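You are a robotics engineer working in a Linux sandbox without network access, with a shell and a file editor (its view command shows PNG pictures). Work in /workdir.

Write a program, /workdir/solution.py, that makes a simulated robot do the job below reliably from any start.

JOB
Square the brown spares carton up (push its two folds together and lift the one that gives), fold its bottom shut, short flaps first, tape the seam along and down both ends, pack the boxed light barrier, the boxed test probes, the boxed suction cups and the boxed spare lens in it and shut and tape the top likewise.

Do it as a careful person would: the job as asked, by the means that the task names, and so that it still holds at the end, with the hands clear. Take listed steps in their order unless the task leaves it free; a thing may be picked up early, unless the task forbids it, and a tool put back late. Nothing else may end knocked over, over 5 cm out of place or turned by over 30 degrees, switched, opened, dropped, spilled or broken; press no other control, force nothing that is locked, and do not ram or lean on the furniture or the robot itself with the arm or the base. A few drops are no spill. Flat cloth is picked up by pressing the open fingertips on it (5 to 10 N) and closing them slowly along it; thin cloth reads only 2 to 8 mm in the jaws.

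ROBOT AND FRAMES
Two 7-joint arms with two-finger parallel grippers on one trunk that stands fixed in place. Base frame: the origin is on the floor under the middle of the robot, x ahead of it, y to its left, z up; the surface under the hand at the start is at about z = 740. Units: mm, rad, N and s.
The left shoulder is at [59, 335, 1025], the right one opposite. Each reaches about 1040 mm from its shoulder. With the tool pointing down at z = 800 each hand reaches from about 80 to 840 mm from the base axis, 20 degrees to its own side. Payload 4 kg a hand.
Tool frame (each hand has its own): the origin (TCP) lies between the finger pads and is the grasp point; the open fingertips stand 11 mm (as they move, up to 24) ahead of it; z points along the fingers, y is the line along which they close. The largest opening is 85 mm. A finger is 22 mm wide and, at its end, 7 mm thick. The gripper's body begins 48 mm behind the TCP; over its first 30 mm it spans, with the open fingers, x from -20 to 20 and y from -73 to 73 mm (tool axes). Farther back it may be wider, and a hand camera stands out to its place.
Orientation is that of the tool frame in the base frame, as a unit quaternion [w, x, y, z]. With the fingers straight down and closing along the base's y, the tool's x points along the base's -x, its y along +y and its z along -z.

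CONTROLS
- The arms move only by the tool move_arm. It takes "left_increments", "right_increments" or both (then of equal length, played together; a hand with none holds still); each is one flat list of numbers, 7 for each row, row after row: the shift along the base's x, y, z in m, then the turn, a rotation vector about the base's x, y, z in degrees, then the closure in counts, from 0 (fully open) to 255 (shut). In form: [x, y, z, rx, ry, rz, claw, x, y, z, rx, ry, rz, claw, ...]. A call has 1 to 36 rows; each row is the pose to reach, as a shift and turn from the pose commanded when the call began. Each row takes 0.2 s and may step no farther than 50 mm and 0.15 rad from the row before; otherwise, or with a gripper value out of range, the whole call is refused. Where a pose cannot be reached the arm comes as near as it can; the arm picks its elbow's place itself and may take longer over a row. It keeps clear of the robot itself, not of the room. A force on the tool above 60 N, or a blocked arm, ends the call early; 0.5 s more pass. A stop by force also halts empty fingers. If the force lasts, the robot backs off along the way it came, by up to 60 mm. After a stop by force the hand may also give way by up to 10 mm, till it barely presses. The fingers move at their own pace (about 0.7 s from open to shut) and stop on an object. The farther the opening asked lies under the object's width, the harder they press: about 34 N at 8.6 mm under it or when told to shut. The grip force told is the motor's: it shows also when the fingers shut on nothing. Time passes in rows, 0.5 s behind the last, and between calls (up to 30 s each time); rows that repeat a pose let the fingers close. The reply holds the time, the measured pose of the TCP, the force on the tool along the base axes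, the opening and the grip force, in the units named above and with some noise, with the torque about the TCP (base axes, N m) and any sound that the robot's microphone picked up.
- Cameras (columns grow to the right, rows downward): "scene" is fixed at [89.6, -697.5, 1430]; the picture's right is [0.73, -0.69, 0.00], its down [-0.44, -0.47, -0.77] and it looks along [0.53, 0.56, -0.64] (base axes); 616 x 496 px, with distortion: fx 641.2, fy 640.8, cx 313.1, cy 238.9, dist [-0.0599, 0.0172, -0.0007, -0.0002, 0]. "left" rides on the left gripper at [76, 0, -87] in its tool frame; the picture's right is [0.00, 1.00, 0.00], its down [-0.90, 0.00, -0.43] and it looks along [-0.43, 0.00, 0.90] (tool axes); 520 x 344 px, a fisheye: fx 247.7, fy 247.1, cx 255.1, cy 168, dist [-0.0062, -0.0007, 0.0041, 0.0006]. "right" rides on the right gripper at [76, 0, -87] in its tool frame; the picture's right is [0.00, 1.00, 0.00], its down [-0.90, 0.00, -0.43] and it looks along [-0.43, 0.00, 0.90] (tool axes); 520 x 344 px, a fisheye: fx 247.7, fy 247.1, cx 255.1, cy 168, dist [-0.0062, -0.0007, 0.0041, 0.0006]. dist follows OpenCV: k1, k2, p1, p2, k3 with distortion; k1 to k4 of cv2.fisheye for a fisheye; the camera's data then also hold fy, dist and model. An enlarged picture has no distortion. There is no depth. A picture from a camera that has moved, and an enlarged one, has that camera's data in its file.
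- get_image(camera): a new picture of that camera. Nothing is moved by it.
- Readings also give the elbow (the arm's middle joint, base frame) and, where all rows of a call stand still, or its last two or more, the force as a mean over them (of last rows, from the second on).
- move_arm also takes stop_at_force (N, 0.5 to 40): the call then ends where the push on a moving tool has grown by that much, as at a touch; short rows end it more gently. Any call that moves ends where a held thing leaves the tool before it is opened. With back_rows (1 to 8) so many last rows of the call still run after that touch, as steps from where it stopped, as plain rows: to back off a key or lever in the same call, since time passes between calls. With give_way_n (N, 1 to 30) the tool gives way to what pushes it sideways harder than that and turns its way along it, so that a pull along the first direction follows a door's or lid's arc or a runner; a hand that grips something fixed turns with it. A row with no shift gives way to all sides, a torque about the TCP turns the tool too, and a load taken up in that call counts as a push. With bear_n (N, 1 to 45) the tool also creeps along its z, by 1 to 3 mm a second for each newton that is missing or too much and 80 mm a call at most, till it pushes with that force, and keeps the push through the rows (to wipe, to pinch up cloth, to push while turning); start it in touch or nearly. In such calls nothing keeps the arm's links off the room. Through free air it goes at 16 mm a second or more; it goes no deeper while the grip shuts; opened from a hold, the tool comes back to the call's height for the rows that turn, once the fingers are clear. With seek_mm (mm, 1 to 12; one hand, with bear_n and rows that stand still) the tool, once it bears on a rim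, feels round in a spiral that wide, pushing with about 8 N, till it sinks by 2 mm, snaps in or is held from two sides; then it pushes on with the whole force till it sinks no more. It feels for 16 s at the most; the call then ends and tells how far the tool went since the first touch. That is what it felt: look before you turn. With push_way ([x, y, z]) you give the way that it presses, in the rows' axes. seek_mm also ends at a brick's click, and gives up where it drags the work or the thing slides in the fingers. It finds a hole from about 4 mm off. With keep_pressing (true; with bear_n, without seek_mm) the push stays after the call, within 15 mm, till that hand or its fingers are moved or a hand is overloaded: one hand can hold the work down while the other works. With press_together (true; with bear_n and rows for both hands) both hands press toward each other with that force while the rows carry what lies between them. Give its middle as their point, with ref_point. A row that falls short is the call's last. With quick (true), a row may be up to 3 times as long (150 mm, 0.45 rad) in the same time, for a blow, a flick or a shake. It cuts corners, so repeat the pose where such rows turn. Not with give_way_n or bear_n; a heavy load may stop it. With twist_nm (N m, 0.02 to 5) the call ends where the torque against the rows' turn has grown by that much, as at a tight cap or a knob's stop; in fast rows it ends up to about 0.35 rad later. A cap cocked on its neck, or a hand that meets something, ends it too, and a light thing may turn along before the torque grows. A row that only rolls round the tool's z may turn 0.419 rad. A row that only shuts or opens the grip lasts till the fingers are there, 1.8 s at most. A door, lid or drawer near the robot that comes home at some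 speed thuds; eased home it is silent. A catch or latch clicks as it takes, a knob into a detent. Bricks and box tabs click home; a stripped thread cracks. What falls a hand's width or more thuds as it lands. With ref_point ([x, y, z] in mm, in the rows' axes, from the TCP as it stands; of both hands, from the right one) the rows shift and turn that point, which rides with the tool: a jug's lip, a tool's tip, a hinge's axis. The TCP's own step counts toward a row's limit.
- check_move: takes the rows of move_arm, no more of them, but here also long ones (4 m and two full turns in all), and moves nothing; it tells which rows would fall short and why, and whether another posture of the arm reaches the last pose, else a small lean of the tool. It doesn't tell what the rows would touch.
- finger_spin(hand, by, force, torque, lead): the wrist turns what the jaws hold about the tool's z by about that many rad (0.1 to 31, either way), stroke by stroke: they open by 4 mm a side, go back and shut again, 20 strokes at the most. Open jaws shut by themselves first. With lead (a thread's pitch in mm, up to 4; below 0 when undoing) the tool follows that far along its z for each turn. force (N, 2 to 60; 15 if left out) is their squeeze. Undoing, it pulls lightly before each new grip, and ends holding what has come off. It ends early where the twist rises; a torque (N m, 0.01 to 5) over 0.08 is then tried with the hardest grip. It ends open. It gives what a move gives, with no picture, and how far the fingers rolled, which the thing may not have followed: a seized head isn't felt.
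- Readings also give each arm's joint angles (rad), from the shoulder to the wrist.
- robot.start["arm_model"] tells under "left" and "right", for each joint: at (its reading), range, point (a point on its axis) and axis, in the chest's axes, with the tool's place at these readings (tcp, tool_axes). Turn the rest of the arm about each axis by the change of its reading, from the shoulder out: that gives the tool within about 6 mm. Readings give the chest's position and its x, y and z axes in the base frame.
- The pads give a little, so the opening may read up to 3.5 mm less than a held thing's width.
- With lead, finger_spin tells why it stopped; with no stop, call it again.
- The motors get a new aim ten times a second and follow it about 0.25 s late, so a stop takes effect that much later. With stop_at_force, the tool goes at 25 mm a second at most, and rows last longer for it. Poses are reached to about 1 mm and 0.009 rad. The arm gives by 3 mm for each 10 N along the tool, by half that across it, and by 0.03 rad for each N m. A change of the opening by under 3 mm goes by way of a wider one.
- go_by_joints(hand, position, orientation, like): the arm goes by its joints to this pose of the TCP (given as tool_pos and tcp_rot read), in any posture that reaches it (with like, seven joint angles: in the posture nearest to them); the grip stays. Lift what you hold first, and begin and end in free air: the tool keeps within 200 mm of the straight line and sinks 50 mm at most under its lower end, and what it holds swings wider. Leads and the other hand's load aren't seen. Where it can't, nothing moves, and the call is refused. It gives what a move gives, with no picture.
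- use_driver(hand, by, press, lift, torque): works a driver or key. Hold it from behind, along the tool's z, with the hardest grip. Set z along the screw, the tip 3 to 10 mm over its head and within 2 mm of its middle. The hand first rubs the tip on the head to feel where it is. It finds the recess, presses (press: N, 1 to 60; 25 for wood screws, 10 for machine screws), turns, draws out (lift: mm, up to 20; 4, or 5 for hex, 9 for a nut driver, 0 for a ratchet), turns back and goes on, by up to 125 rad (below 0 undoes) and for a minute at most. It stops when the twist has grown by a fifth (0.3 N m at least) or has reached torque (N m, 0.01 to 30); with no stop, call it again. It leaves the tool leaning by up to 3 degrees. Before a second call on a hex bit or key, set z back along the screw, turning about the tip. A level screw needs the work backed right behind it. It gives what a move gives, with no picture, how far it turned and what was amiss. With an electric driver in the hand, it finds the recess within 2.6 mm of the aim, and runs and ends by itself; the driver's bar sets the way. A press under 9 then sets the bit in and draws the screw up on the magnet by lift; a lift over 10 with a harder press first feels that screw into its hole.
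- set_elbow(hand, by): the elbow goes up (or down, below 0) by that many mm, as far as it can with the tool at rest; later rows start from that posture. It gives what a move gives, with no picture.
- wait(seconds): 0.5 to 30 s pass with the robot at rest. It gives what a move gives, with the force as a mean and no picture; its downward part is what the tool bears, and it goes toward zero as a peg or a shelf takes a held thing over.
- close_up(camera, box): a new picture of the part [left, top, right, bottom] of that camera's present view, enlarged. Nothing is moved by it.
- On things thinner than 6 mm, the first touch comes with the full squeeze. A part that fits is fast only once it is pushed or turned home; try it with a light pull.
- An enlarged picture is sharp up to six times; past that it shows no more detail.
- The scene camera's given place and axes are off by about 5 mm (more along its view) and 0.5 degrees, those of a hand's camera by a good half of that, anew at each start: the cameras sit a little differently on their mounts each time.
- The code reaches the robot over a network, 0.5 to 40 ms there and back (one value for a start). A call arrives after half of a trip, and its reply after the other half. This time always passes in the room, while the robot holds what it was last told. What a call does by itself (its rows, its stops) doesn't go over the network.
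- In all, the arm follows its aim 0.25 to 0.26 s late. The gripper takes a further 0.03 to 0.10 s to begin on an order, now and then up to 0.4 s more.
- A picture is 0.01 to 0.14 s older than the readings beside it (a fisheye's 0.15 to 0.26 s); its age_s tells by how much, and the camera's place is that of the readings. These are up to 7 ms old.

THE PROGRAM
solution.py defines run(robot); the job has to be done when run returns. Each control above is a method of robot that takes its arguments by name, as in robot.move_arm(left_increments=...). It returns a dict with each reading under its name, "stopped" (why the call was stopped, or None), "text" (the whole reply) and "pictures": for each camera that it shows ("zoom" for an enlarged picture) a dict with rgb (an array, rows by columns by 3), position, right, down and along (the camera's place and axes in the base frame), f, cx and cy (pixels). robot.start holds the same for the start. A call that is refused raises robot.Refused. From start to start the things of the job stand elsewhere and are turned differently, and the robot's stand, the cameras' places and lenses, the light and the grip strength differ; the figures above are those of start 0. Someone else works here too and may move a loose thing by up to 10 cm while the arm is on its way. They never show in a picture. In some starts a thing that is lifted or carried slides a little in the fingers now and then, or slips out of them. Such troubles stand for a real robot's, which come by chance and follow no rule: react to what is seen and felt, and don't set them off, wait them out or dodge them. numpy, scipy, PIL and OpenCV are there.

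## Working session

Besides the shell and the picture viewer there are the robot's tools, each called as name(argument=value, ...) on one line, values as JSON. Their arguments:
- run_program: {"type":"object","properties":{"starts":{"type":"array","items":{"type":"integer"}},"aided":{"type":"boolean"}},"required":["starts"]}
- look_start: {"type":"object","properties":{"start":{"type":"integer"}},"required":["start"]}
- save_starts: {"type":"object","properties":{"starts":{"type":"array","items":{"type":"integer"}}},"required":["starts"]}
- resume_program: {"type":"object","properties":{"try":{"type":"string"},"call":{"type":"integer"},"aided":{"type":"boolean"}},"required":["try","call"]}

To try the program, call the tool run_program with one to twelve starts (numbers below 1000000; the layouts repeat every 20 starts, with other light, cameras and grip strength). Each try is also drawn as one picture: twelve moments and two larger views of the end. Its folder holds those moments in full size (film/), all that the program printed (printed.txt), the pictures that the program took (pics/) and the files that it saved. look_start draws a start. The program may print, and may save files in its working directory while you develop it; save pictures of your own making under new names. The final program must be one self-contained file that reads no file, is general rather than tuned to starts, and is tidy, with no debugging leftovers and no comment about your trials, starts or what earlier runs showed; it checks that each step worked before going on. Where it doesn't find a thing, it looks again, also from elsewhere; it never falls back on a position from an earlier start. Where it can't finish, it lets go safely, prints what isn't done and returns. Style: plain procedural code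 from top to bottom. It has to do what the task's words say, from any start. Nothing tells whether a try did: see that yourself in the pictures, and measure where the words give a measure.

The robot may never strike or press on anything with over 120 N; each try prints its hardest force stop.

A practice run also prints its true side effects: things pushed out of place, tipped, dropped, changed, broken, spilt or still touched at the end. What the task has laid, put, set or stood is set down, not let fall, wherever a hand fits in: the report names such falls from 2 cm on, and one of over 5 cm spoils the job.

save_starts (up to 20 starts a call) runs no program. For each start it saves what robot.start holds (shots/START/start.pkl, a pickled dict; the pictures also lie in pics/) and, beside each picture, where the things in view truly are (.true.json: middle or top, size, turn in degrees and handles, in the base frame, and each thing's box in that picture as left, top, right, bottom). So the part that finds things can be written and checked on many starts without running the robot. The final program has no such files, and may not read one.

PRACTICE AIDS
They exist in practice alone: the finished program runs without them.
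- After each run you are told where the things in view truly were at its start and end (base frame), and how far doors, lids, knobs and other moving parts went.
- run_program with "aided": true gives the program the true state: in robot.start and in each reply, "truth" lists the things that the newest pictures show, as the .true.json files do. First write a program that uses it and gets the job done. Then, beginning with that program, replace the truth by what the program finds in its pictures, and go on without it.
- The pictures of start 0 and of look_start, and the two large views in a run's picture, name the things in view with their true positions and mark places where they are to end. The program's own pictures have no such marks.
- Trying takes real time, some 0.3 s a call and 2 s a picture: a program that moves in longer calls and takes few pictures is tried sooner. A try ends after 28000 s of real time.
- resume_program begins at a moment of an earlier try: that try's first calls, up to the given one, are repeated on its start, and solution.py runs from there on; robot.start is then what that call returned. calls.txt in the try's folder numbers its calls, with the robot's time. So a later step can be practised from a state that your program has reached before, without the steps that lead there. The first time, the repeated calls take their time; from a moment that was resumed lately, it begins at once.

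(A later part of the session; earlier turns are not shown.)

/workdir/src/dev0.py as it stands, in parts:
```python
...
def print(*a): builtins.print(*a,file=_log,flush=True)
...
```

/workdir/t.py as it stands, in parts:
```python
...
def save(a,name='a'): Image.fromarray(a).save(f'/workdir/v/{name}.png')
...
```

```bash
cd /workdir && cat prog/c_steps.py && cat prog/z_dev.py && cat prog/x1.py
```

```text
# ---------------------------------------------------------------- squaring the carton up

def left_on_fold(angle, squeeze):
    """The left fingers' sides against the left fold, leaning away as the carton rises to an angle."""
    lean = np.clip(0.68 * (angle - 45), 0, 34)
    return (at(0, 100 - squeeze + min(angle / 30, 3), 2 + 11 * sin(lean)) @ turn(X, -lean)
            @ at(0, 11, 20) @ aimed(-Z, Y))


def rising_fold(angle, radius=140.0):
    return np.array([0, -100 - radius * cos(angle), 3 + radius * sin(angle)])


def right_on_fold(angle, squeeze):
    """The right fingers' sides against the rising fold; toward the end one finger comes over the roof."""
    depth = np.interp(angle, [0, 45], [7, 10])
    tip = rising_fold(angle) + (-27.5, squeeze - min(angle / 20, 3), -depth)
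    return (at(*tip) @ turn(Z, np.interp(angle, [70, 95], [0, 45]))
            @ turn(Y, -np.interp(angle, [45, 70], [0, 24])) @ aimed(-Z, -Y) @ at(11, -27.5, -20))


def square_up(flat):
    """Pushes the folds together, lifts the right one and bends the carton past square so that it stays."""
    floor = flat @ at(0, 70, 0)
    left, right = left_on_fold(2.4, -20), right_on_fold(2.4, -20)
    for hand in HANDS:
        set_opening(hand, 55)
    travel(at(z=130) @ left, at(z=130) @ right, floor)
    for hand in HANDS:
        raise_elbow(hand)
    move([at(z=15) @ left, left], [at(z=15) @ right, right], floor, step=[45, 8])

    stages = [(2.4, squeeze) for squeeze in (-8, -2, 4, 10, 15, 19, 23, 23, 23)]
    angles = np.r_[np.linspace(2.4, 6, 5)[1:], np.linspace(6, 12, 5)[1:], np.linspace(12, 25, 5)[1:],
                   np.linspace(25, 95, 25)[1:]]
    stages += zip(angles, np.interp(angles, [6, 12, 25, 45, 92], [23, 12, 4, 1.5, 0]))
    move([left_on_fold(*stage) for stage in stages], [right_on_fold(*stage) for stage in stages], floor)
    state('95')  #dev

    if not move(right=at(z=-25) @ right_on_fold(95, 0), frame=floor, touch=6):
        return False
    touch = np.linalg.inv(floor) @ rig.aim["right"]
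    log('   touch', spot(touch) - spot(right_on_fold(95, 0)))  #dev
    move(right=at(z=-14) @ touch, frame=floor, step=7)
    left = left_on_fold(95, 0)
    set_opening("left", 62)
    move([at(0, 25, 10) @ left, at(0, 150, 190) @ left], frame=floor, step=[10, 45])
    state('alone')  #dev
    stages = [(angle, np.interp(angle, [110, 134], [14, 8])) for angle in sweep(95, 134, 3.6)]
    stages += [(angle, np.interp(angle, [80, 100, 134], [-1, 4, 8])) for angle in sweep(134, 80, 3.6)]
    path = [at(*(rising_fold(angle) - rising_fold(95) - depth * Z)) @ touch for angle, depth in stages]
    move(right=path, frame=floor)
    set_opening("right", 62)
    move(right=[at(0, -45, 45) @ path[-1], at(0, -60, 110) @ path[-1]], frame=floor, step=[10, 45])
    return True


# ---------------------------------------------------------------- turning the carton over

def on_end_walls(poses, tilt, gap, skew=0.0):
    """Both hands' paths with the fingertips a gap away from the short walls.

    tilt turns the hands about the seam's direction; skew turns each with its wall about the vertical.
    """
    return [[pose @ turn(Y, tilt) @ at(0, side * (103 + gap), 0) @ turn(Z, skew)
             @ aimed((0, -side, -1), side * Y) @ at(11, 0, -20) for pose in poses] for side in (1, -1)]


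def reach_for_ends(carton):
    for hand in HANDS:
        set_opening(hand, 50)
    travel(*[path[0] for path in on_end_walls([at(z=1010 - spot(carton)[2]) @ carton], 0, 50)])
    for hand in HANDS:
        raise_elbow(hand)
    move(*on_end_walls([at(z=30) @ carton], 0, 35))


def leave_ends(carton):
    move(*on_end_walls([at(z=40) @ carton, at(z=1050 - spot(carton)[2]) @ carton], 0, 45))


def carry(carton, goal, grasp, tip=0, skew=0.0):
    """Takes the carton between the hands and sets it down elsewhere, tipped away from the robot.

    carton and goal are upright frames in its middle before and after; grasp is the point
    between the hands, in the first of them.
    """
    def hands(poses, gap, skew=0.0):
        return on_end_walls([pose @ at(*grasp) for pose in poses], -tip / 2, gap, skew)

    for hand in HANDS:
        set_opening(hand, 50)
    move(*[near + shut for near, shut in zip(hands([carton], 22), hands([carton], -10))], step=[45, 5])
    state('squeezed')  #dev
    squeeze = (force("left") - force("right")) @ carton[:3, 1] / 2
    if squeeze < 5:
        raise Failure("the carton is not between the hands")
    height = 900 if tip else spot(carton)[2] + 10
    lifted, over = [at(z=height - spot(pose)[2]) @ pose for pose in (carton, goal)]
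    path = [lifted] + [blend(lifted, over, share) @ turn(Y, tip * share) for share in sweep(0, 1, 1 / 12 if tip else 0.2)[1:]]
    steps = [20] + [45] * (len(path) - 1) + [20, 5]
    path += [at(z=lift) @ goal @ turn(Y, tip) for lift in (8, -2)]
    move(*hands(path, -10, skew), step=steps)
    state('down')  #dev
    for hand in HANDS:
        set_opening(hand, 54)
    move(*hands(path[-1:], 22, skew), step=6)
    state('let go')  #dev


# ---------------------------------------------------------------- folding the flaps

LID = 53.5


def short_flap(side, angle):
    """A frame on a short flap's hinge: z along the flap, y toward the robot's left while it stands."""
    return at(0, side * 100, 46.5) @ turn(X, side * angle)


def long_flap(side, angle):
    """A frame on the hinge of the far (side 1) or near (side -1) long flap: z along the flap."""
    return at(side * 70, 0, 50.5) @ turn(Y, -side * angle)


def from_left(tilt):
    return aimed((0, -sin(tilt), -cos(tilt)), Y)


def left_on_short(angle, gap=0.0):
    edge = 11 * np.clip((angle + 5) / 20, 0, 1)
    radius = min(53, 40 / max(sin(angle), 0.1))
    return at(*placed(short_flap(1, angle), (-12, 3 + gap, radius))) @ from_left(70) @ at(-edge, 0, -19)


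def right_on_short(angle, gap=0.0):
    """The open right hand astride the right short flap, its outer finger on the flap."""
    return at(*placed(short_flap(-1, angle), (-12, -3 - gap, 53))) @ aimed(-Z, X) @ at(0, -42.5, -11)


def left_pinching(angle, gap=0.0):
    return long_flap(1, angle) @ at(1.5, 92, 54) @ aimed((0, -1, -0.15), -Z) @ at(z=-gap)


def right_on_long(angle, gap=0.0):
    radius = np.interp(angle, [0, 100], [60, 42])
    return (at(*placed(long_flap(-1, angle), (-3 - gap, -25, radius))) @ aimed(-Z, X)
            @ at(-11 * np.clip((90 - angle) / 20, -1, 1), 0, -11))


def left_on_long(angle, gap=0.0):
    """The half-open left hand with its far finger on the far flap; it ends astride the seam."""
    radius = np.interp(angle, [20, 97], [58, 42])
    return at(*placed(long_flap(1, angle), (3 + gap, 75, radius)) - 28 * X) @ from_left(55) @ at(-11, 0, -20)


def fold_flaps(carton):
    """Folds the short flaps, then the long ones, and leaves the left hand holding them down."""
    set_opening("left", 60)
    set_opening("right", 85)
    left, right = left_on_short(0, 25), right_on_short(0, 20)
    travel(at(0, 30, 110) @ left, at(z=70) @ right, carton)
    for hand in HANDS:
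        raise_elbow(hand)
    stages = [(angle, min(angle, 49)) for angle in sweep(0, 95, 7)]
    stages += [(95, angle) for angle in sweep(49, 97, 7)[1:]]
    move([left] + [left_on_short(angle) for angle, _ in stages],
         [right] + [right_on_short(angle) for _, angle in stages], carton, step=[30] + [9] * len(stages))
    state('shorts')  #dev
    expect(lb=85, rb=85)  #dev

    set_opening("left", 64)
    move([at(0, 10, 25) @ left_on_short(95), at(0, 70, 35) @ left_on_short(95)], frame=carton, step=[10, 30])
    set_opening("left", 50)
    move([left_pinching(0, 70), left_pinching(0, 30), left_pinching(0)], frame=carton, step=[45, 30, 10])
    grip("left", 0)
    state('pinched')  #dev
    move([left_pinching(angle) for angle in sweep(0, 52, 6)[1:]], frame=carton)
    state('52')  #dev
    expect(bb=45)  #dev

    near = right_on_long(0, 20)
    path = [at(z=95) @ right_on_short(97), at(z=40) @ near, near]
    path += [right_on_long(angle) for angle in sweep(0, 100, 6)]
    move(right=path, frame=carton, step=[25, 45, 45] + [8] * (len(path) - 3))
    state('near')  #dev

    move([left_pinching(angle) for angle in (46, 40, 34)], frame=carton)
    grip("left", 28)
    move(left_pinching(32, 60), frame=carton, step=12)
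    set_opening("left", 55)
    path = [at(z=50) @ left_pinching(32, 60), at(z=30) @ left_on_long(20, 20), left_on_long(20, 20)]
    path += [left_on_long(angle) for angle in sweep(20, 97, 6)] + [at(z=-7) @ left_on_long(97)]
    move(path, frame=carton, step=[45] * 3 + [8] * (len(path) - 3))
    state('shut')  #dev
    move(right=[at(z=30) @ right_on_long(100), at(0, -90, 170) @ right_on_long(100)], frame=carton, step=[10, 45])
    state('held')  #dev
    expect(bb=80, fb=80)  #dev


# ---------------------------------------------------------------- taping

# The gun's frame: x from the handle to the roller, y to the blade's side, z up as it lies.
ROLLER = np.array([141.5, -50.5, 0])
GUN_GRASP = at(-55, -17, 2) @ aimed((sin(42), 0, -cos(42)), -X)


def take_gun(gun):
    grasp = gun @ GUN_GRASP
    set_opening("right", 52)
    travel(right=at(z=150) @ grasp)
    raise_elbow("right")
    move(right=[at(z=25) @ grasp, grasp], step=[45, 10])
    grip("right", 0)
    move(right=[at(z=40) @ grasp, at(z=250) @ grasp], step=[10, 45])
    state('gun up', 'right')  #dev


def return_gun(gun):
    grasp = gun @ GUN_GRASP
    move(right=[at(z=250) @ grasp, at(z=25) @ grasp], step=[45, 30])
    move(right=at(z=-8) @ grasp, step=5, touch=5)
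    grip("right", 52)
    move(right=[at(z=40) @ rig.aim["right"], at(z=230) @ rig.aim["right"]], step=[15, 45])
    state('gun back')  #dev


def rolling(along, height, lean):
    """The tool's pose with the roller's axle at a place on the seam's plane; a positive lean trails."""
    upright = rotated(np.c_[-Z, -Y, -X])
    return at(0, along, height) @ turn(X, lean) @ upright @ at(*-ROLLER) @ GUN_GRASP


def tape(carton):
    """Runs one strip up the right end, along the seam and down the left end, and cuts it."""
    move(right=[rolling(-190, 90, 45), rolling(-135, 0, 45)], frame=carton)
    move(right=rolling(-105, 0, 45), frame=carton, step=5)
    state('wall', 'right')  #dev
    path = [rolling(-108, 50, 45)]
    for angle in sweep(0, 90, 7):
        radius = np.interp(angle, [0, 30, 90], [7, 12, 12])
        path.append(rolling(-103 - radius * cos(angle), LID + radius * sin(angle), 45 - angle * 2 / 3))
    path += [rolling(-97, LID + 7, -15)]
    move(right=path + [rolling(15, LID + 7, -10)], frame=carton, step=[5] * len(path) + [9])
    state('middle', 'right')  #dev

    hold = left_on_long(97)
    steady = at(40, -15, LID) @ turn(Z, -40) @ from_left(55) @ at(-11, 0, -20)
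    waiting = at(150, 130, LID + 50) @ turn(Z, -40) @ from_left(55) @ at(-11, 0, -20)
    set_opening("left", 60)
    move([at(z=20) @ hold, at(40, 70, 40) @ hold, waiting], frame=carton, step=[8, 30, 45])
    state('left off')  #dev
    move(right=rolling(92, LID + 7, -30), frame=carton, step=9)
    state('end'); joints()  #dev
    raise_elbow('right')
    state('elbow'); joints()  #dev
    move([at(z=25) @ steady, at(z=-12) @ steady], frame=carton, step=[45, 7])
    state('steady', 'left')  #dev
    mark('steady', carton=carton)  #dev

    path = []
    for angle in sweep(0, 90, 7):
        radius = np.interp(angle, [0, 30, 60, 90], [8, 11, 10, 5])
        path.append(rolling(103 + radius * sin(angle), LID + radius * cos(angle), -35 - angle * 17 / 90))
    move(right=path + [rolling(107, 0, -52)], frame=carton, step=5)
    state('last wall', 'right')  #dev
    for lean in (-40, -30, -20, -10, 0):
        blade = 25 * cos(lean) + 11.5 * sin(lean)
        move(right=rolling(103 + max(blade, 12) - 5, 0, lean), frame=carton, step=5, swing=0.06)
        state('cut %d' % lean)  #dev
        if "snap" in rig.sounds:
            break
    move(right=[at(0, 30, 10) @ np.linalg.inv(carton) @ rig.aim["right"], rolling(160, 130, -20)], frame=carton, step=[8, 30])
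    state('off', 'right')  #dev
    set_opening("left", 66)
    move([at(z=25) @ steady, at(0, 100, 150) @ waiting], frame=carton, step=[8, 45])
    state('free')  #dev

import pickle, glob, builtins, time
np.set_printoptions(precision=1, suppress=True, linewidth=220)
_log = open('log.txt', 'w')
dev = SimpleNamespace(n=0, truth=None, pics=True, box=None, heard=0)
def log(*a): builtins.print(*a, file=_log, flush=True)
class Counted:
    def __init__(s, r): s.r = r; s.Refused = r.Refused; s.start = r.start
    def __getattr__(s, k):
        def f(**kw):
            dev.n += 1
            r = getattr(s.r, k)(**kw)
            if r.get('truth'): dev.truth = r['truth']
            return r
        return f
def tr(name):
    for t in dev.truth or []:
        if t['name'] in (name, 'brown spares carton ' + name, 'boxed ' + name): return t
def state(tag, cam=None):
    s = ''
    if dev.pics:
        if cam: rig.robot.get_image(camera=cam)
        if dev.box: rig.robot.close_up(camera='scene', box=dev.box)
        else: rig.robot.get_image(camera='scene')
        c = tr('brown spares carton') or {}
        ab = lambda n: ''.join(w[0] for w in n[20:].replace(' flap', '').split())
        s = '%s %s %s %s' % ([int(v) for v in c.get('centre', [])], c.get('yaw'), c.get('tilt'), ' '.join(sorted('%s=%g' % (ab(t['name']), t['now']) for t in dev.truth or [] if 'now' in t and 'carton' in t['name'])))
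    snd = rig.sounds[dev.heard:]; dev.heard = len(rig.sounds)
    log('%-9s t%.0f #%d' % (tag, rig.reply['clock'], dev.n), s, 'F', force('left'), force('right'), 'w %.0f %.0f' % (opening('left'), opening('right')), {k: snd.count(k) for k in set(snd)} or '')
def joints(tag=''):
    log('   q', tag, *[np.array(rig.reply[h + '_joint angles']) for h in HANDS])
def mark(name, **extra):
    log('MARK', name, 'call', dev.n)
    pickle.dump(dict(n=dev.n, aim=rig.aim, claw=rig.claw, r={k: v for k, v in rig.reply.items() if k != 'pictures'}, extra=extra), open(name + '.pkl', 'wb'))
def resume(robot, run, name):
    d = pickle.load(open(glob.glob('/workdir/runs/%03d_*' % run)[0] + '/' + name + '.pkl', 'rb'))
    rig.robot = Counted(robot); dev.n = d['n']; rig.aim = d['aim']; rig.claw = d['claw']; rig.reply = d['r']
    old = {h: measured(h) for h in HANDS}; take_reply(rig.robot.wait(seconds=0.5))
    for h in HANDS:
        dp = spot(measured(h)) - spot(old[h])
        if np.abs(dp).max() > 2: log('resync', h, dp); rig.aim[h] = at(*dp) @ rig.aim[h]
    return d['extra']
def true_carton(near, z):
    "near: +1 if the front wall is the near one"
    c = tr('brown spares carton'); yaw = (c['yaw'] + 45 - 15) % 90 - 45 + 15
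    th = (tr('left wall') or {'now': 88})['now']
    K = at(c['centre'][0], c['centre'][1], z) @ turn(Z, yaw) @ at(near * 71.5, -70 * cos(th), 0)
    log('   true carton', spot(K), yaw, th); return K
def expect(**least):
    ab = lambda n: ''.join(w[0] for w in n[20:].replace(' flap', '').split())
    for t in dev.truth or []:
        k = ab(t['name']); k2 = k[:1] + 'b' if getattr(dev, 'end', 'b') == k[1:] else None
        if 'now' in t and k2 in least and t['now'] < least[k2]: raise Failure('dev: %s=%s' % (k, t['now']))
def fresh(robot, n):
    rig.robot = Counted(robot); dev.n = n; take_reply(rig.robot.wait(seconds=0.5))
    for h in HANDS: rig.aim[h] = measured(h); set_opening(h, opening(h))
def variant(n):
    import fcntl
    with open('/workdir/variant.cnt', 'r+') as f:
        fcntl.flock(f, fcntl.LOCK_EX); k = int(f.read() or 0); f.seek(0); f.write(str(k + 1)); f.truncate()
    log('VARIANT', k % n); return k % n
def overhead(carton, height):
    set_opening("right", 85)
    travel(right=at(-35, 0, height - spot(carton)[2]) @ aimed(-Z, X), frame=carton)
    state('look', 'right')
def run(robot):
    connect(Counted(robot)); dev.box = [200, 40, 520, 298] if abs(robot.start['left_tool_pos'][1] - 81) < 3 else None
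    flat = at(453, -171, 740) @ turn(Z, 11) @ at(0, -70, 0)
    assert square_up(flat); joints()
    overhead(flat @ at(0, 50, 0), 1020)
    t = tr('brown spares carton'); th = tr('left wall')['now']
    K = at(*t['centre'][:2], 743) @ turn(Z, t['yaw'] + 90) @ at(0, -70 * cos(th), 70 * sin(th)); log(spot(K))
    y, yaw = [(-190, 20), (-150, 20), (-220, 15), (-190, 12)][variant(4)]
    mid = at(470, y, 861.5); goal = at(450, y, 861.5) @ turn(Z, yaw)
    mark('lying', K=K, goal=goal)
    reach_for_ends(K); carry(K, mid, (0, 0, 12), 90); joints()
    carry(mid, goal, (0, 0, 10), skew=6); joints(); leave_ends(goal)
    overhead(goal, 1120)
    K = true_carton(1, 861.5); mark('standing', K=K)
    fold_flaps(K); joints()
    K = true_carton(1, 861.5); mark('held', K=K)
    gun = at(439, -566, 769) @ turn(Z, 10)
    take_gun(gun); joints(); mark('gun', K=K, gun=gun)
    tape(K); joints()
    return_gun(gun); mark('taped', K=K, gun=gun)
```

```bash
cd /workdir && cat mk.sh res.sh mont.py t.py src/cam.py; ls tries 2>/dev/null | tail -5; ls -d */ 
```

```text
#!/bin/bash
# usage: mk.sh file...   -> concatenates prog/ files into solution.py
cd /workdir/prog; cat "$@" > ../solution.py; python3 -m py_compile ../solution.py
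#!/bin/bash
# usage: [R=run] [S=start] [T=tail] [G=grep] res.sh [npics cols scale] : logs of a run (default the last)
cd /workdir; n=${R:+$(printf %03d $R)}; n=${n:-$(ls runs | tail -1 | cut -c1-3)}
for d in $(ls -d runs/${n}_start${S:-*}); do
echo "=== $d $(date +%T) $(tail -1 $d/calls.txt)"; cat $d/log.txt 2>/dev/null | grep -E "${G:-.}" | tail -n ${T:-200} | sed -E 's/ +/ /g; s/\[ /[/g' | cut -c1-${W:-200}; tail -n 1 $d/printed.txt | cut -c1-300
done
[ -n "$1" ] && ./mont.py v/a.png ${2:-3} ${3:-0.8} $(ls $d/pics/*.png | tail -$1)
true
#!/usr/bin/env python3
# usage: mont.py out cols scale files...
import sys,os
from PIL import Image, ImageDraw
out,cols,sc=sys.argv[1],int(sys.argv[2]),float(sys.argv[3]); fs=sys.argv[4:]
ims=[Image.open(f).convert('RGB') for f in fs]
ims=[i.resize((int(i.width*sc),int(i.height*sc)),Image.LANCZOS) for i in ims]
w=max(i.width for i in ims);h=max(i.height for i in ims)
W=Image.new('RGB',(w*cols,h*((len(ims)+cols-1)//cols)))
for k,i in enumerate(ims):
    ImageDraw.Draw(i).text((3,3),os.path.basename(fs[k])[:-4],fill=(255,255,0))
    W.paste(i,((k%cols)*w,(k//cols)*h))
W.save(out)
# offline helpers
import os,json,glob
_cwd=os.getcwd(); os.chdir('/tmp')
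for f in ('dev0','kin','cam'): exec(open(f'/workdir/src/{f}.py').read())
os.chdir(_cwd)
from builtins import print
from PIL import Image
def load(run,n):
    d=glob.glob('/workdir/runs/%03d_*'%run)[0] if isinstance(run,int) else run
    f=glob.glob(d+'/pics/%03d_*.png'%n)[0] if isinstance(n,int) else d+'/pics/'+n+'.png'
    im=json.load(open(f[:-4]+'.json')); im['rgb']=np.array(Image.open(f).convert('RGB')); return im
def save(a,name='a'): Image.fromarray(a).save(f'/workdir/v/{name}.png')
def grid(a,x0,y0,sx,sy,step=20):
    a=a.copy(); H,W=a.shape[:2]
    for v in range(-1000,1500,step):
        i=int(round((v-x0)/sx)); j=int(round((v-y0)/sy))
        if 0<=i<W: a[:,i]=a[:,i]*0.7+np.array([255,255,255])*0.3; cv2.putText(a,str(v),(i+1,10),0,0.35,(255,255,0))
        if 0<=j<H: a[j]=a[j]*0.7+np.array([255,255,255])*0.3; cv2.putText(a,str(v),(0,j-1),0,0.35,(255,255,0))
    return a
import cv2
def project(im,P):
    P=np.asarray(P,float)-np.asarray(im['position'])
    x,y,z=P@np.asarray(im['right']),P@np.asarray(im['down']),P@np.asarray(im['along'])
    d=im.get('dist'); f=im['f']; fy=im.get('fy',f)
    if d is not None and im.get('model')=='fisheye':
        r=np.hypot(x,y)+1e-9; t=np.arctan2(r,z); t2=t*t
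        s=t*(1+t2*(d[0]+t2*(d[1]+t2*(d[2]+t2*d[3]))))/r
        a,b=x*s,y*s; bad=t>1.25
    else:
        bad=z<1; z=np.where(bad,1,z); a,b=x/z,y/z
        if d is not None:
            r2=a*a+b*b; bad=bad|(r2>1.5); k=1+r2*(d[0]+r2*(d[1]+r2*d[4]))
            a,b=a*k+2*d[2]*a*b+d[3]*(r2+2*a*a),b*k+d[2]*(r2+2*b*b)+2*d[3]*a*b
    return np.stack([np.where(bad,-999,f*a+im['cx']),np.where(bad,-999,fy*b+im['cy'])],-1)
def rays(im,px):
    px=np.asarray(px,float).reshape(-1,1,2); d=im.get('dist')
    K=np.array([[im['f'],0,im['cx']],[0,im.get('fy',im['f']),im['cy']],[0,0,1]])
    if d is not None and im.get('model')=='fisheye': n=cv2.fisheye.undistortPoints(px,K,np.array(d,float))
    else: n=cv2.undistortPoints(px,K,np.array(d if d is not None else [0,0,0,0,0],float))
    n=n.reshape(-1,2)
    v=n[:,:1]*np.asarray(im['right'])+n[:,1:]*np.asarray(im['down'])+np.asarray(im['along'])
    return v/np.linalg.norm(v,axis=1)[:,None]
def ortho(im,o,ex,ey,nx,ny):
    "pixel (col i,row j) shows the point o+i*ex+j*ey"
    i,j=np.meshgrid(np.arange(nx),np.arange(ny))
    uv=project(im,np.asarray(o,float)+i[...,None]*np.asarray(ex)+j[...,None]*np.asarray(ey)).astype(np.float32)
    return cv2.remap(im['rgb'],uv[...,0],uv[...,1],cv2.INTER_LINEAR)
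__pycache__/
pics/
prog/
runs/
shots/
src/
start0/
v/
```

```bash
cd /workdir && ls runs | tail -12; ls runs/039_start24 runs/039_start24/pics runs/039_start24/film | head -120; R=39 S=24 ./res.sh
```

```text
032_start4
033_start4
034_start4
035_start4
036_start24
036_start4
037_start4
038_start4
039_start24
039_start4
039_start44
039_start64
runs/039_start24:
calls.txt
film
film.png
gun.pkl
held.pkl
log.txt
lying.pkl
pics
printed.txt
solution.py
standing.pkl
steady.pkl
taped.pkl

runs/039_start24/film:
00_0s.png
01_24s.png
02_41s.png
03_63s.png
04_79s.png
05_91s.png
06_105s.png
07_125s.png
08_147s.png
09_170s.png
10_185s.png
11_200s.png

runs/039_start24/pics:
000_left.json
000_left.png
000_right.json
000_right.png
000_scene.json
000_scene.png
011_scene.json
011_scene.png
016_scene.json
016_scene.png
022_right.json
022_right.png
023_scene.json
023_scene.png
032_scene.json
032_scene.png
035_scene.json
035_scene.png
037_scene.json
037_scene.png
039_scene.json
039_scene.png
041_scene.json
041_scene.png
043_scene.json
043_scene.png
048_right.json
048_right.png
049_scene.json
049_scene.png
056_scene.json
056_scene.png
060_scene.json
060_scene.png
062_scene.json
062_scene.png
065_scene.json
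065_scene.png
071_scene.json
071_scene.png
073_scene.json
073_scene.png
082_right.json
082_right.png
083_scene.json
083_scene.png
086_right.json
086_right.png
087_scene.json
087_scene.png
093_right.json
093_right.png
094_scene.json
094_scene.png
096_scene.json
096_scene.png
098_scene.json
098_scene.png
100_scene.json
100_scene.png
102_left.json
102_left.png
103_scene.json
103_scene.png
107_right.json
107_right.png
108_scene.json
108_scene.png
110_scene.json
110_scene.png
112_right.json
112_right.png
113_scene.json
113_scene.png
115_scene.json
115_scene.png
121_scene.json
121_scene.png
=== runs/039_start24 05:42:43 102 200.3 s get_image
95 t24 #8 [448, -171, 749] -81.0 3 bb=0 bt=0 bw=83.8 fb=0.1 lb=0 lt=0 lw=96.2 rb=-0 rt=-0 rw=96.2 F [-0.3 2.8 5.7] [0.7 -2. 0.5] w 56 56 
 stop: stopped in row 1 (right hand): the force on the tool changed by as much as was asked; the commanded pose now lies on the row's line, as far along as the tool got F [0. 1.3 0.5] [1. -0.8 2.2]
 touch [-0.8 0.9 -7. ]
alone t29 #12 [452, -170, 742] -80.0 0 bb=0 bt=0 bw=83.9 fb=0.1 ft=0.9 lb=0 lw=96.1 rb=-0 rt=-0 rw=96.1 F [0.2 0. 0.1] [-4.3 0.6 20.4] w 62 57 
 stop: stopped in row 9 (right hand): the held thing left the tool; the commanded pose is now the measured one F [0.4 -0.1 -0.2] [0.3 -0.5 1.3]
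 q [-0.6 0.4 -1. 2.1 -0.4 0.5 -1.8] [-0.3 0.2 0.1 1.8 -0.5 1. 0. ]
look t41 #18 [454, -158, 742] -81.0 0 bb=0 bt=0 bw=102.3 lb=0 lt=0 lw=77.7 rb=-0 rt=-0 rw=77.7 F [0.7 0.4 -0.2] [-0.4 -0.4 0.2] w 62 85 
[456.3 -172.7 811.4]
VARIANT 0
MARK lying call 18
squeezed t55 #25 [458, -170, 742] -80.0 0 bb=0 bt=0 bw=92 fb=0.1 lb=0 lt=0 lw=88 rb=-0 rt=-0 rw=88 F [-4.8 15.8 4.2] [3.5 -15. 0.9] w 52 51 
down t61 #27 [405, -187, 861] -91.0 90 bb=0 bt=-0 bw=90.2 fb=0.1 lb=0 lt=0 lw=89.9 rb=-0 rt=-0 rw=89.8 F [-0.1 20.3 3.3] [0.9 -17.2 5.7] w 52 52 
let go t63 #29 [401, -187, 861] -90.0 90 bb=0 bt=-0.1 bw=92 fb=0.1 lb=0 lt=0 lw=88 rb=-0 rt=-0 rw=88 F [0.5 0.2 0.3] [0. 0.4 -0.4] w 54 54 
 q [0.2 1.1 -0.1 1.2 -0.9 1.4 -1.8] [-0.3 1.1 0.2 1.1 -0.6 1.9 -1.3]
squeezed t67 #31 [406, -190, 862] -89.0 90 bb=0 bw=90.8 fb=0.1 ft=-0.4 lb=0 lt=0 lw=89.2 rb=-0 rt=-0 rw=89.2 F [-0.4 16.6 2.9] [0.7 -17.9 -0.6] w 52 52 
down t70 #33 [392, -221, 862] -69.0 90 bb=0 bw=85.3 fb=0.1 ft=-0.4 lb=-0 lt=-0 lw=94.7 rb=-0 rt=-0 rw=94.7 F [-6. 15.2 6.2] [7.5 -18.5 2.3] w 52 52 
let go t72 #35 [388, -214, 861] -67.0 90 bb=0 bw=91.3 fb=0.1 ft=-0.3 lb=-0 lt=-0 lw=88.7 rb=-0 rt=-0 rw=88.7 F [0.3 0.2 -0.2] [-0.1 0.7 -0.1] w 54 55 
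 q [0.7 0.5 0. 2.3 -2.4 0.5 -0.3] [-0.3 0.9 0.1 1.4 -0.6 1.6 -0.5]
look t78 #40 [388, -214, 861] -67.0 90 bb=0 bt=1.1 bw=91.3 fb=0.1 ft=-0.3 lb=-0 lt=-0 lw=88.7 rb=-0 rw=88.7 F [-0.4 0.2 0.2] [-0.3 0.7 0.9] w 54 85 
 true carton [454.4 -187.5 861.5] 23.0 88.7
MARK standing call 40
shorts t90 #45 [395, -230, 861] -66.0 90 bb=0 bt=0.8 bw=91.6 fb=0.1 ft=0.1 lb=92.7 lt=-0 lw=88.4 rb=91.8 rw=88.4 F [0.1 -0.4 1.5] [0.5 -1.6 5.3] w 60 86 
pinched t96 #49 [395, -230, 861] -66.0 90 bb=0.1 bt=0.9 bw=91.6 fb=0.1 ft=-0 lb=92.5 lt=-0 lw=88.4 rb=92 rw=88.4 F [-0.5 -1.3 0.3] [-1.2 -0.9 4.9] w 4 86 
52 t99 #51 [395, -229, 861] -66.0 90 bb=50.2 bt=1.2 bw=90.7 fb=0.1 ft=-1.5 lb=93.7 lt=-0 lw=89.3 rb=92.7 rw=89.3 F [0.6 -1.5 0.4] [-0.9 -0.3 5.4] w 4 86 
near t105 #53 [398, -228, 861] -66.0 90 bb=50.7 bw=90.8 fb=90.3 ft=-1.3 lb=89.9 lt=-0 lw=89.2 rb=89.9 rt=-0 rw=89.2 F [3.7 2.3 0.2] [-5.2 -2.5 11.1] w 4 86 
shut t115 #58 [399, -227, 861] -66.0 90 bb=89.2 bw=91 fb=90.3 ft=-1.9 lb=90 lt=-0 lw=89 rb=90 rt=-0 rw=89 F [-1.3 -0.2 12.4] [0.1 -0.1 8.4] w 56 86 
held t117 #60 [399, -227, 861] -66.0 90 bb=89.3 bt=2.6 bw=91 fb=90 ft=-1.9 lb=89.7 lt=-0 lw=89 rb=89.7 rw=89 F [-1.4 0.2 13.4] [0.1 0.5 -0.2] w 56 85 
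 q [0.8 0.5 0.2 2.2 -2.3 0.7 -0.4] [0. 0.3 -0.1 1.4 0. 1.5 0.3]
 true carton [464.8 -199. 861.5] 24.0 89.0
MARK held call 60
gun up t132 #68 [400, -227, 861] -66.0 90 bb=89.4 bt=2.6 bw=91 fb=90 ft=-2 lb=89.7 lt=-0 lw=89 rb=89.7 F [-1.3 0.3 13.7] [1.1 0.1 -4.6] w 56 22 
 q [0.8 0.5 0.2 2.2 -2.3 0.7 -0.4] [-0.7 0.2 0.5 2. -1. 1.1 -1.2]
MARK gun call 68
wall t139 #72 [399, -226, 862] -66.0 90 bb=89.4 bt=2.6 bw=91 fb=90 ft=-2 lb=89.7 lt=-0 lw=89 rb=89.7 F [-2.7 2. 13.2] [2.6 -6.5 -3.1] w 56 22 
middle t156 #77 [400, -227, 861] -66.0 90 bb=90.1 bt=2.6 bw=91 fb=90.3 ft=-2 lb=90 lt=-0 lw=89 rb=90 F [-0.7 -1.5 11.8] [0.1 -0.9 6.5] w 56 22 {'rip': 5}
left off t159 #79 [399, -227, 861] -66.0 90 bb=90.1 bt=1.6 bw=91 fb=90.3 lb=90 lt=-0 lw=89 rb=90 rw=89 F [0.1 -0.7 -0.4] [0.7 -1.4 7. ] w 60 22 
end t163 #81 [398, -228, 861] -66.0 90 bb=90.1 bt=1 bw=91 fb=90.3 lb=90 lt=-0 lw=89 rb=90 rw=89 F [0.1 0. 0.1] [0.1 -1.4 2.8] w 60 22 {'rip': 2}
 q [0.3 0.8 0.2 1.3 -1.1 1.4 -1. ] [-0.8 -0.8 -1.2 2. -0.5 0.6 0.3]
elbow t167 #83 [398, -228, 861] -66.0 90 bb=90.1 bt=0.9 bw=91 fb=90.3 lb=90 lt=-0 lw=89 rb=90 rw=89 F [0.9 -0.3 -0.4] [0. 0. 4.1] w 60 22 {'rip': 1}
 q [0.3 0.8 0.2 1.3 -1.1 1.4 -1. ] [-0.8 -0.2 -1.9 2. 1. 0.9 -1.1]
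steady t170 #86 [398, -228, 861] -66.0 90 bb=90.2 bt=0.5 bw=91 fb=90.3 ft=0.1 rb=90 rt=-0 rw=89 F [-1.4 2.6 9.7] [-0.3 -0.3 3.2] w 61 22 
MARK steady call 86
last wall t180 #90 [398, -229, 861] -66.0 90 bb=90.3 bt=0.6 bw=91 fb=90.3 lb=89.9 lw=89 rb=89.9 rt=-0 rw=89 F [0.3 -0.6 8.7] [-0.6 3. -4.2] w 60 22 {'rip': 2}
cut -40 t182 #92 [398, -230, 861] -66.0 90 bb=90.3 bt=0.6 bw=91 fb=90.3 lb=89.9 lw=89 rb=89.9 rt=-0 rw=89 F [-0.3 -0.4 8.5] [-0.1 2.9 -4.1] w 60 22 {'snap': 1}
off t185 #95 [398, -230, 861] -66.0 90 bb=90.3 bt=0.6 bw=91 fb=90.3 lb=89.9 lt=-0 lw=89 rb=89.9 rt=-0 rw=89 F [0.7 0.6 9.8] [-0.2 0.5 -4.8] w 60 22 
free t188 #97 [399, -229, 861] -66.0 90 bb=90.3 bt=1.4 bw=91 fb=90.2 lb=89.9 lt=-0 lw=89 rb=89.9 rw=89 F [-0.1 0.1 1.1] [-0.6 -1.7 -4.7] w 66 22 
 q [0.1 0.5 0.2 1.3 -1. 1.7 -1.2] [-1.3 0. -2.5 1.8 0.9 1.1 -1. ]
 stop: stopped in row 7 (right hand): the force on the tool changed by as much as was asked; the commanded pose now lies on the row's line, as far along as the tool got F [-0.2 0.5 -0.1] [0. 0.4 -2.5]
gun back t200 #102 [399, -229, 861] -66.0 90 bb=90.3 bw=91 fb=90.2 lb=89.9 lt=-0 lw=89 rb=89.9 rt=-0 rw=89 F [-0.7 -0.7 -0.7] [-0.6 0.7 -0.4] w 66 52 
MARK taped call 102
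```

```bash
cd /workdir && d=runs/039_start24/pics; ./mont.py v/a.png 3 1.0 $d/082_right.png $d/086_right.png $d/093_right.png $d/102_left.png $d/107_right.png $d/112_right.png $d/113_scene.png $d/115_scene.png $d/121_scene.png
```

```text
(no output)
```

View /workdir/v/a.png

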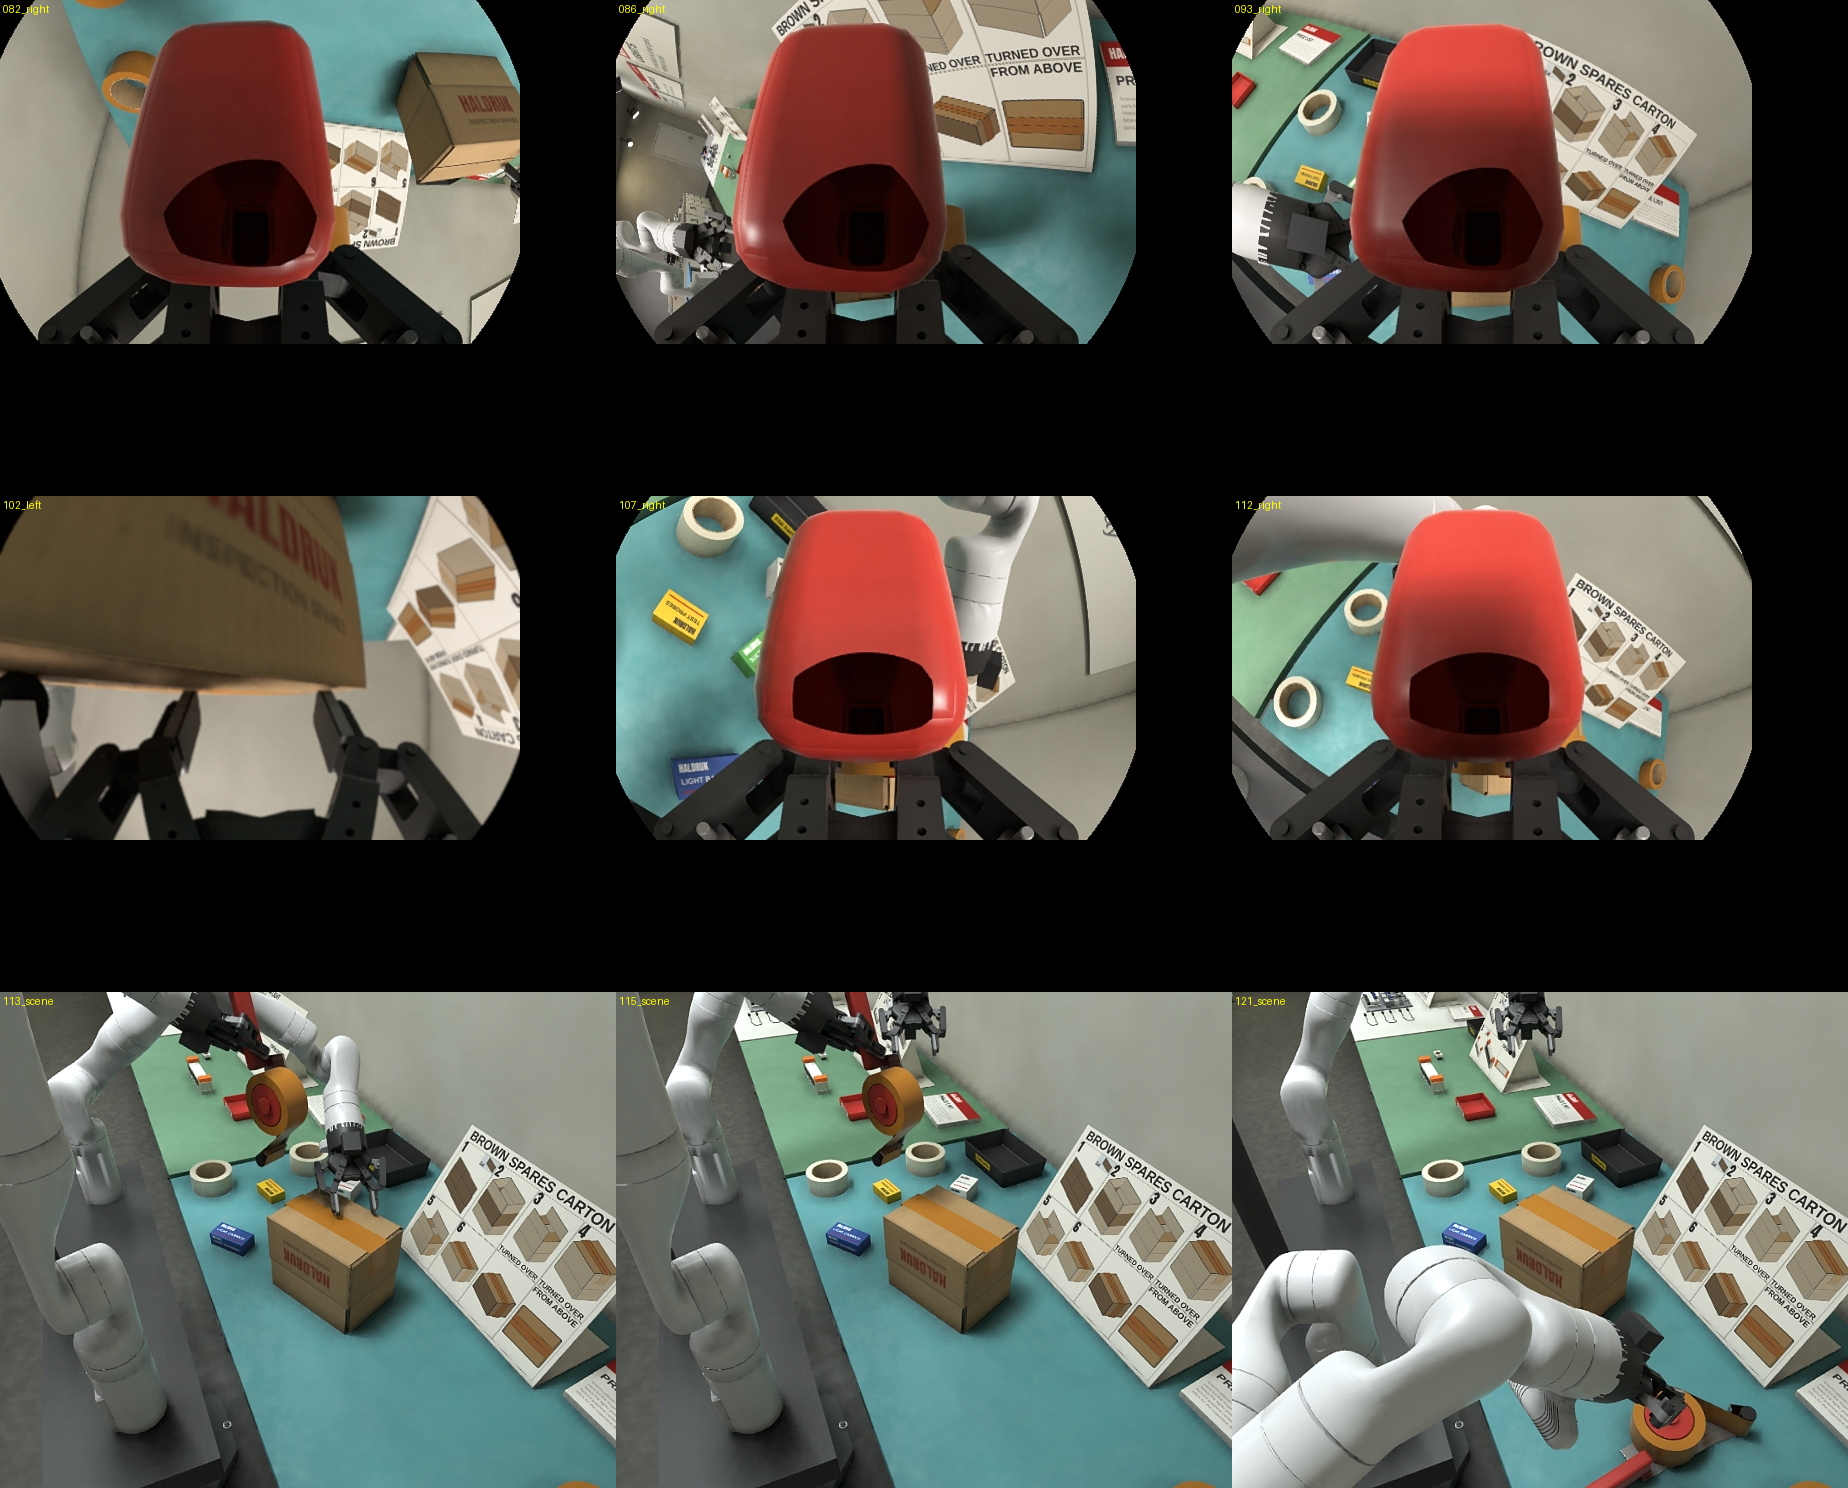

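```bash
cd /workdir && python3 -c "
from PIL import Image
a=Image.open('runs/039_start24/pics/115_scene.png').crop((240,170,440,360)).resize((800,760),Image.LANCZOS)
import glob
f=sorted(glob.glob('runs/039_start4/pics/*scene.png'))[-2]
b=Image.open(f); print(f,b.size)
W=Image.new('RGB',(800+b.width,760)); W.paste(a,(0,0)); W.paste(b,(800,0)); W.save('v/a.png')"; cat runs/039_start24/pics/115_scene.json | head -c 600; ls shots/4 shots/4/pics; cat shots/4/pics/*scene.true.json | head -c 3000
```

```text
{"position": [156.4, -843.9, 1473.9], "right": [0.9241, -0.3821, 0.0], "down": [-0.2419, -0.5851, -0.774], "along": [0.2958, 0.7153, -0.6332], "f": 495.9, "cx": 313.1, "cy": 238.9, "fy": 495.6, "dist": [-0.0599, 0.0172, -0.0007, -0.0002, 0], "model": "radial", "age_s": 0.092}shots/4:
pics
start.pkl

shots/4/pics:
000_left.json
000_left.png
000_left.true.json
000_right.json
000_right.png
000_right.true.json
000_scene.json
000_scene.png
000_scene.true.json
{"time_s": 0.0, "things": [{"name": "brown spares carton", "centre": [453.0, -171.0, 742.0], "size": [200.0, 101.0, 4.0], "yaw": -79.0, "tilt": 0, "foot_top_z": [740.0, 743.0], "box": [267, 264, 370, 315]}, {"name": "boxed light barrier", "centre": [315.0, 10.0, 756.0], "size": [90.0, 46.0, 32.0], "yaw": -53.0, "tilt": 0, "foot_top_z": [740.0, 772.0], "box": [271, 332, 319, 399]}, {"name": "brown spares carton inside", "top": [409.0, -180.0, 813.0], "size": [188.0, 128.0], "yaw": -79.0}, {"name": "boxed test probes", "centre": [457.0, 158.0, 753.0], "size": [70.0, 42.0, 26.0], "yaw": 103.0, "tilt": 0, "foot_top_z": [740.0, 766.0], "box": [133, 330, 183, 385]}, {"name": "boxed suction cups", "centre": [507.0, 37.0, 757.0], "size": [80.0, 40.0, 34.0], "yaw": -11.0, "tilt": 0, "foot_top_z": [740.0, 774.0], "box": [185, 272,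 229, 326]}, {"name": "boxed spare lens", "centre": [637.0, 83.0, 760.0], "size": [48.0, 66.0, 40.0], "yaw": -53.0, "tilt": 0, "foot_top_z": [740.0, 780.0], "box": [128, 246, 167, 288]}, {"name": "brown spares carton back wall", "centre": [479.0, -309.0, 751.0], "moves": "turns", "axis": [-0.98, -0.19, 0.0], "pivot": [498.0, -407.0, 749.0], "now": 178.0, "shut_open": [90.0, 0.0], "box": [321, 189, 431, 264]}, {"name": "brown spares carton back top flap", "centre": [564.0, -292.0, 751.0], "handles": [[591.0, -287.0, 751.0]], "moves": "turns", "axis": [-0.19, 0.98, 0.0], "pivot": [529.0, -299.0, 751.0], "now": 0.0, "shut_open": [90.0, 0.0], "box": [292, 176, 385, 238]}, {"name": "brown spares carton back bottom flap", "centre": [394.0, -325.0, 751.0], "handles": [[374.0, -362.0, 751.0]], "moves": "turns", "axis": [0.19, -0.98, 0.0], "pivot": [429.0, -318.0, 751.0], "now": 0.0, "shut_open": [90.0, 0.0], "box": [369, 209, 464, 282]}, {"name": "brown spares carton left wall", "centre": [447.0, -142.0, 748.0], "moves": "turns", "axis": [-0.98, -0.19, 0.0], "pivot": [460.0, -210.0, 749.0], "now": 2.0, "shut_open": [90.0, 0.0], "box": [269, 240, 367, 311]}, {"name": "brown spares carton front top flap", "centre": [537.0, -155.0, 742.0], "handles": [[564.0, -150.0, 742.0]], "moves": "turns", "axis": [0.19, -0.98, 0.0], "pivot": [502.0, -162.0, 742.0], "now": 0.0, "shut_open": [90.0, 0.0], "box": [238, 224, 322, 284]}, {"name": "brown spares carton left top flap", "centre": [528.0, -126.0, 748.0], "handles": [[555.0, -121.0, 748.0]], "moves": "turns", "axis": [-0.19, 0.98, -0.03], "pivot": [493.0, -133.0, 748.0], "now": 0.0, "shut_open": [90.0, 0.0], "box": [240, 224, 322, 283]}, {"name": "brown spares carton front bottom flap", "centre": [368.0, -188.0, 742.0], "handles": [[335.0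, -161.0, 742.0]], "moves": "turns", "axis": [-0.19, 0.98, 0.0], "pivot": [403.0, -181.0, 742.0], "now": 0.0, "shut_open": [90.0, 0.0], "box": [317, 264, 422, 335]}, {"name": "brown spares carton left bottom flap", "centre": [366.0, -157.0, 748.0], "handles": [[343.0, -184.0, 749.0]], "moves": "turns", "axis": [0.19, -0.98, 0.03], "pivot": [401.0, -151.0, 748.0], "Traceback (most recent call last):
  File "<string>", line 5, in <module>
    f=sorted(glob.glob('runs/039_start4/pics/*scene.png'))[-2]
      ~~~~~~~~~~~~~~~~~~~~~~~~~~~~~~~~~~~~~~~~~~~~~~~~~~~~^^^^
IndexError: list index out of range
```

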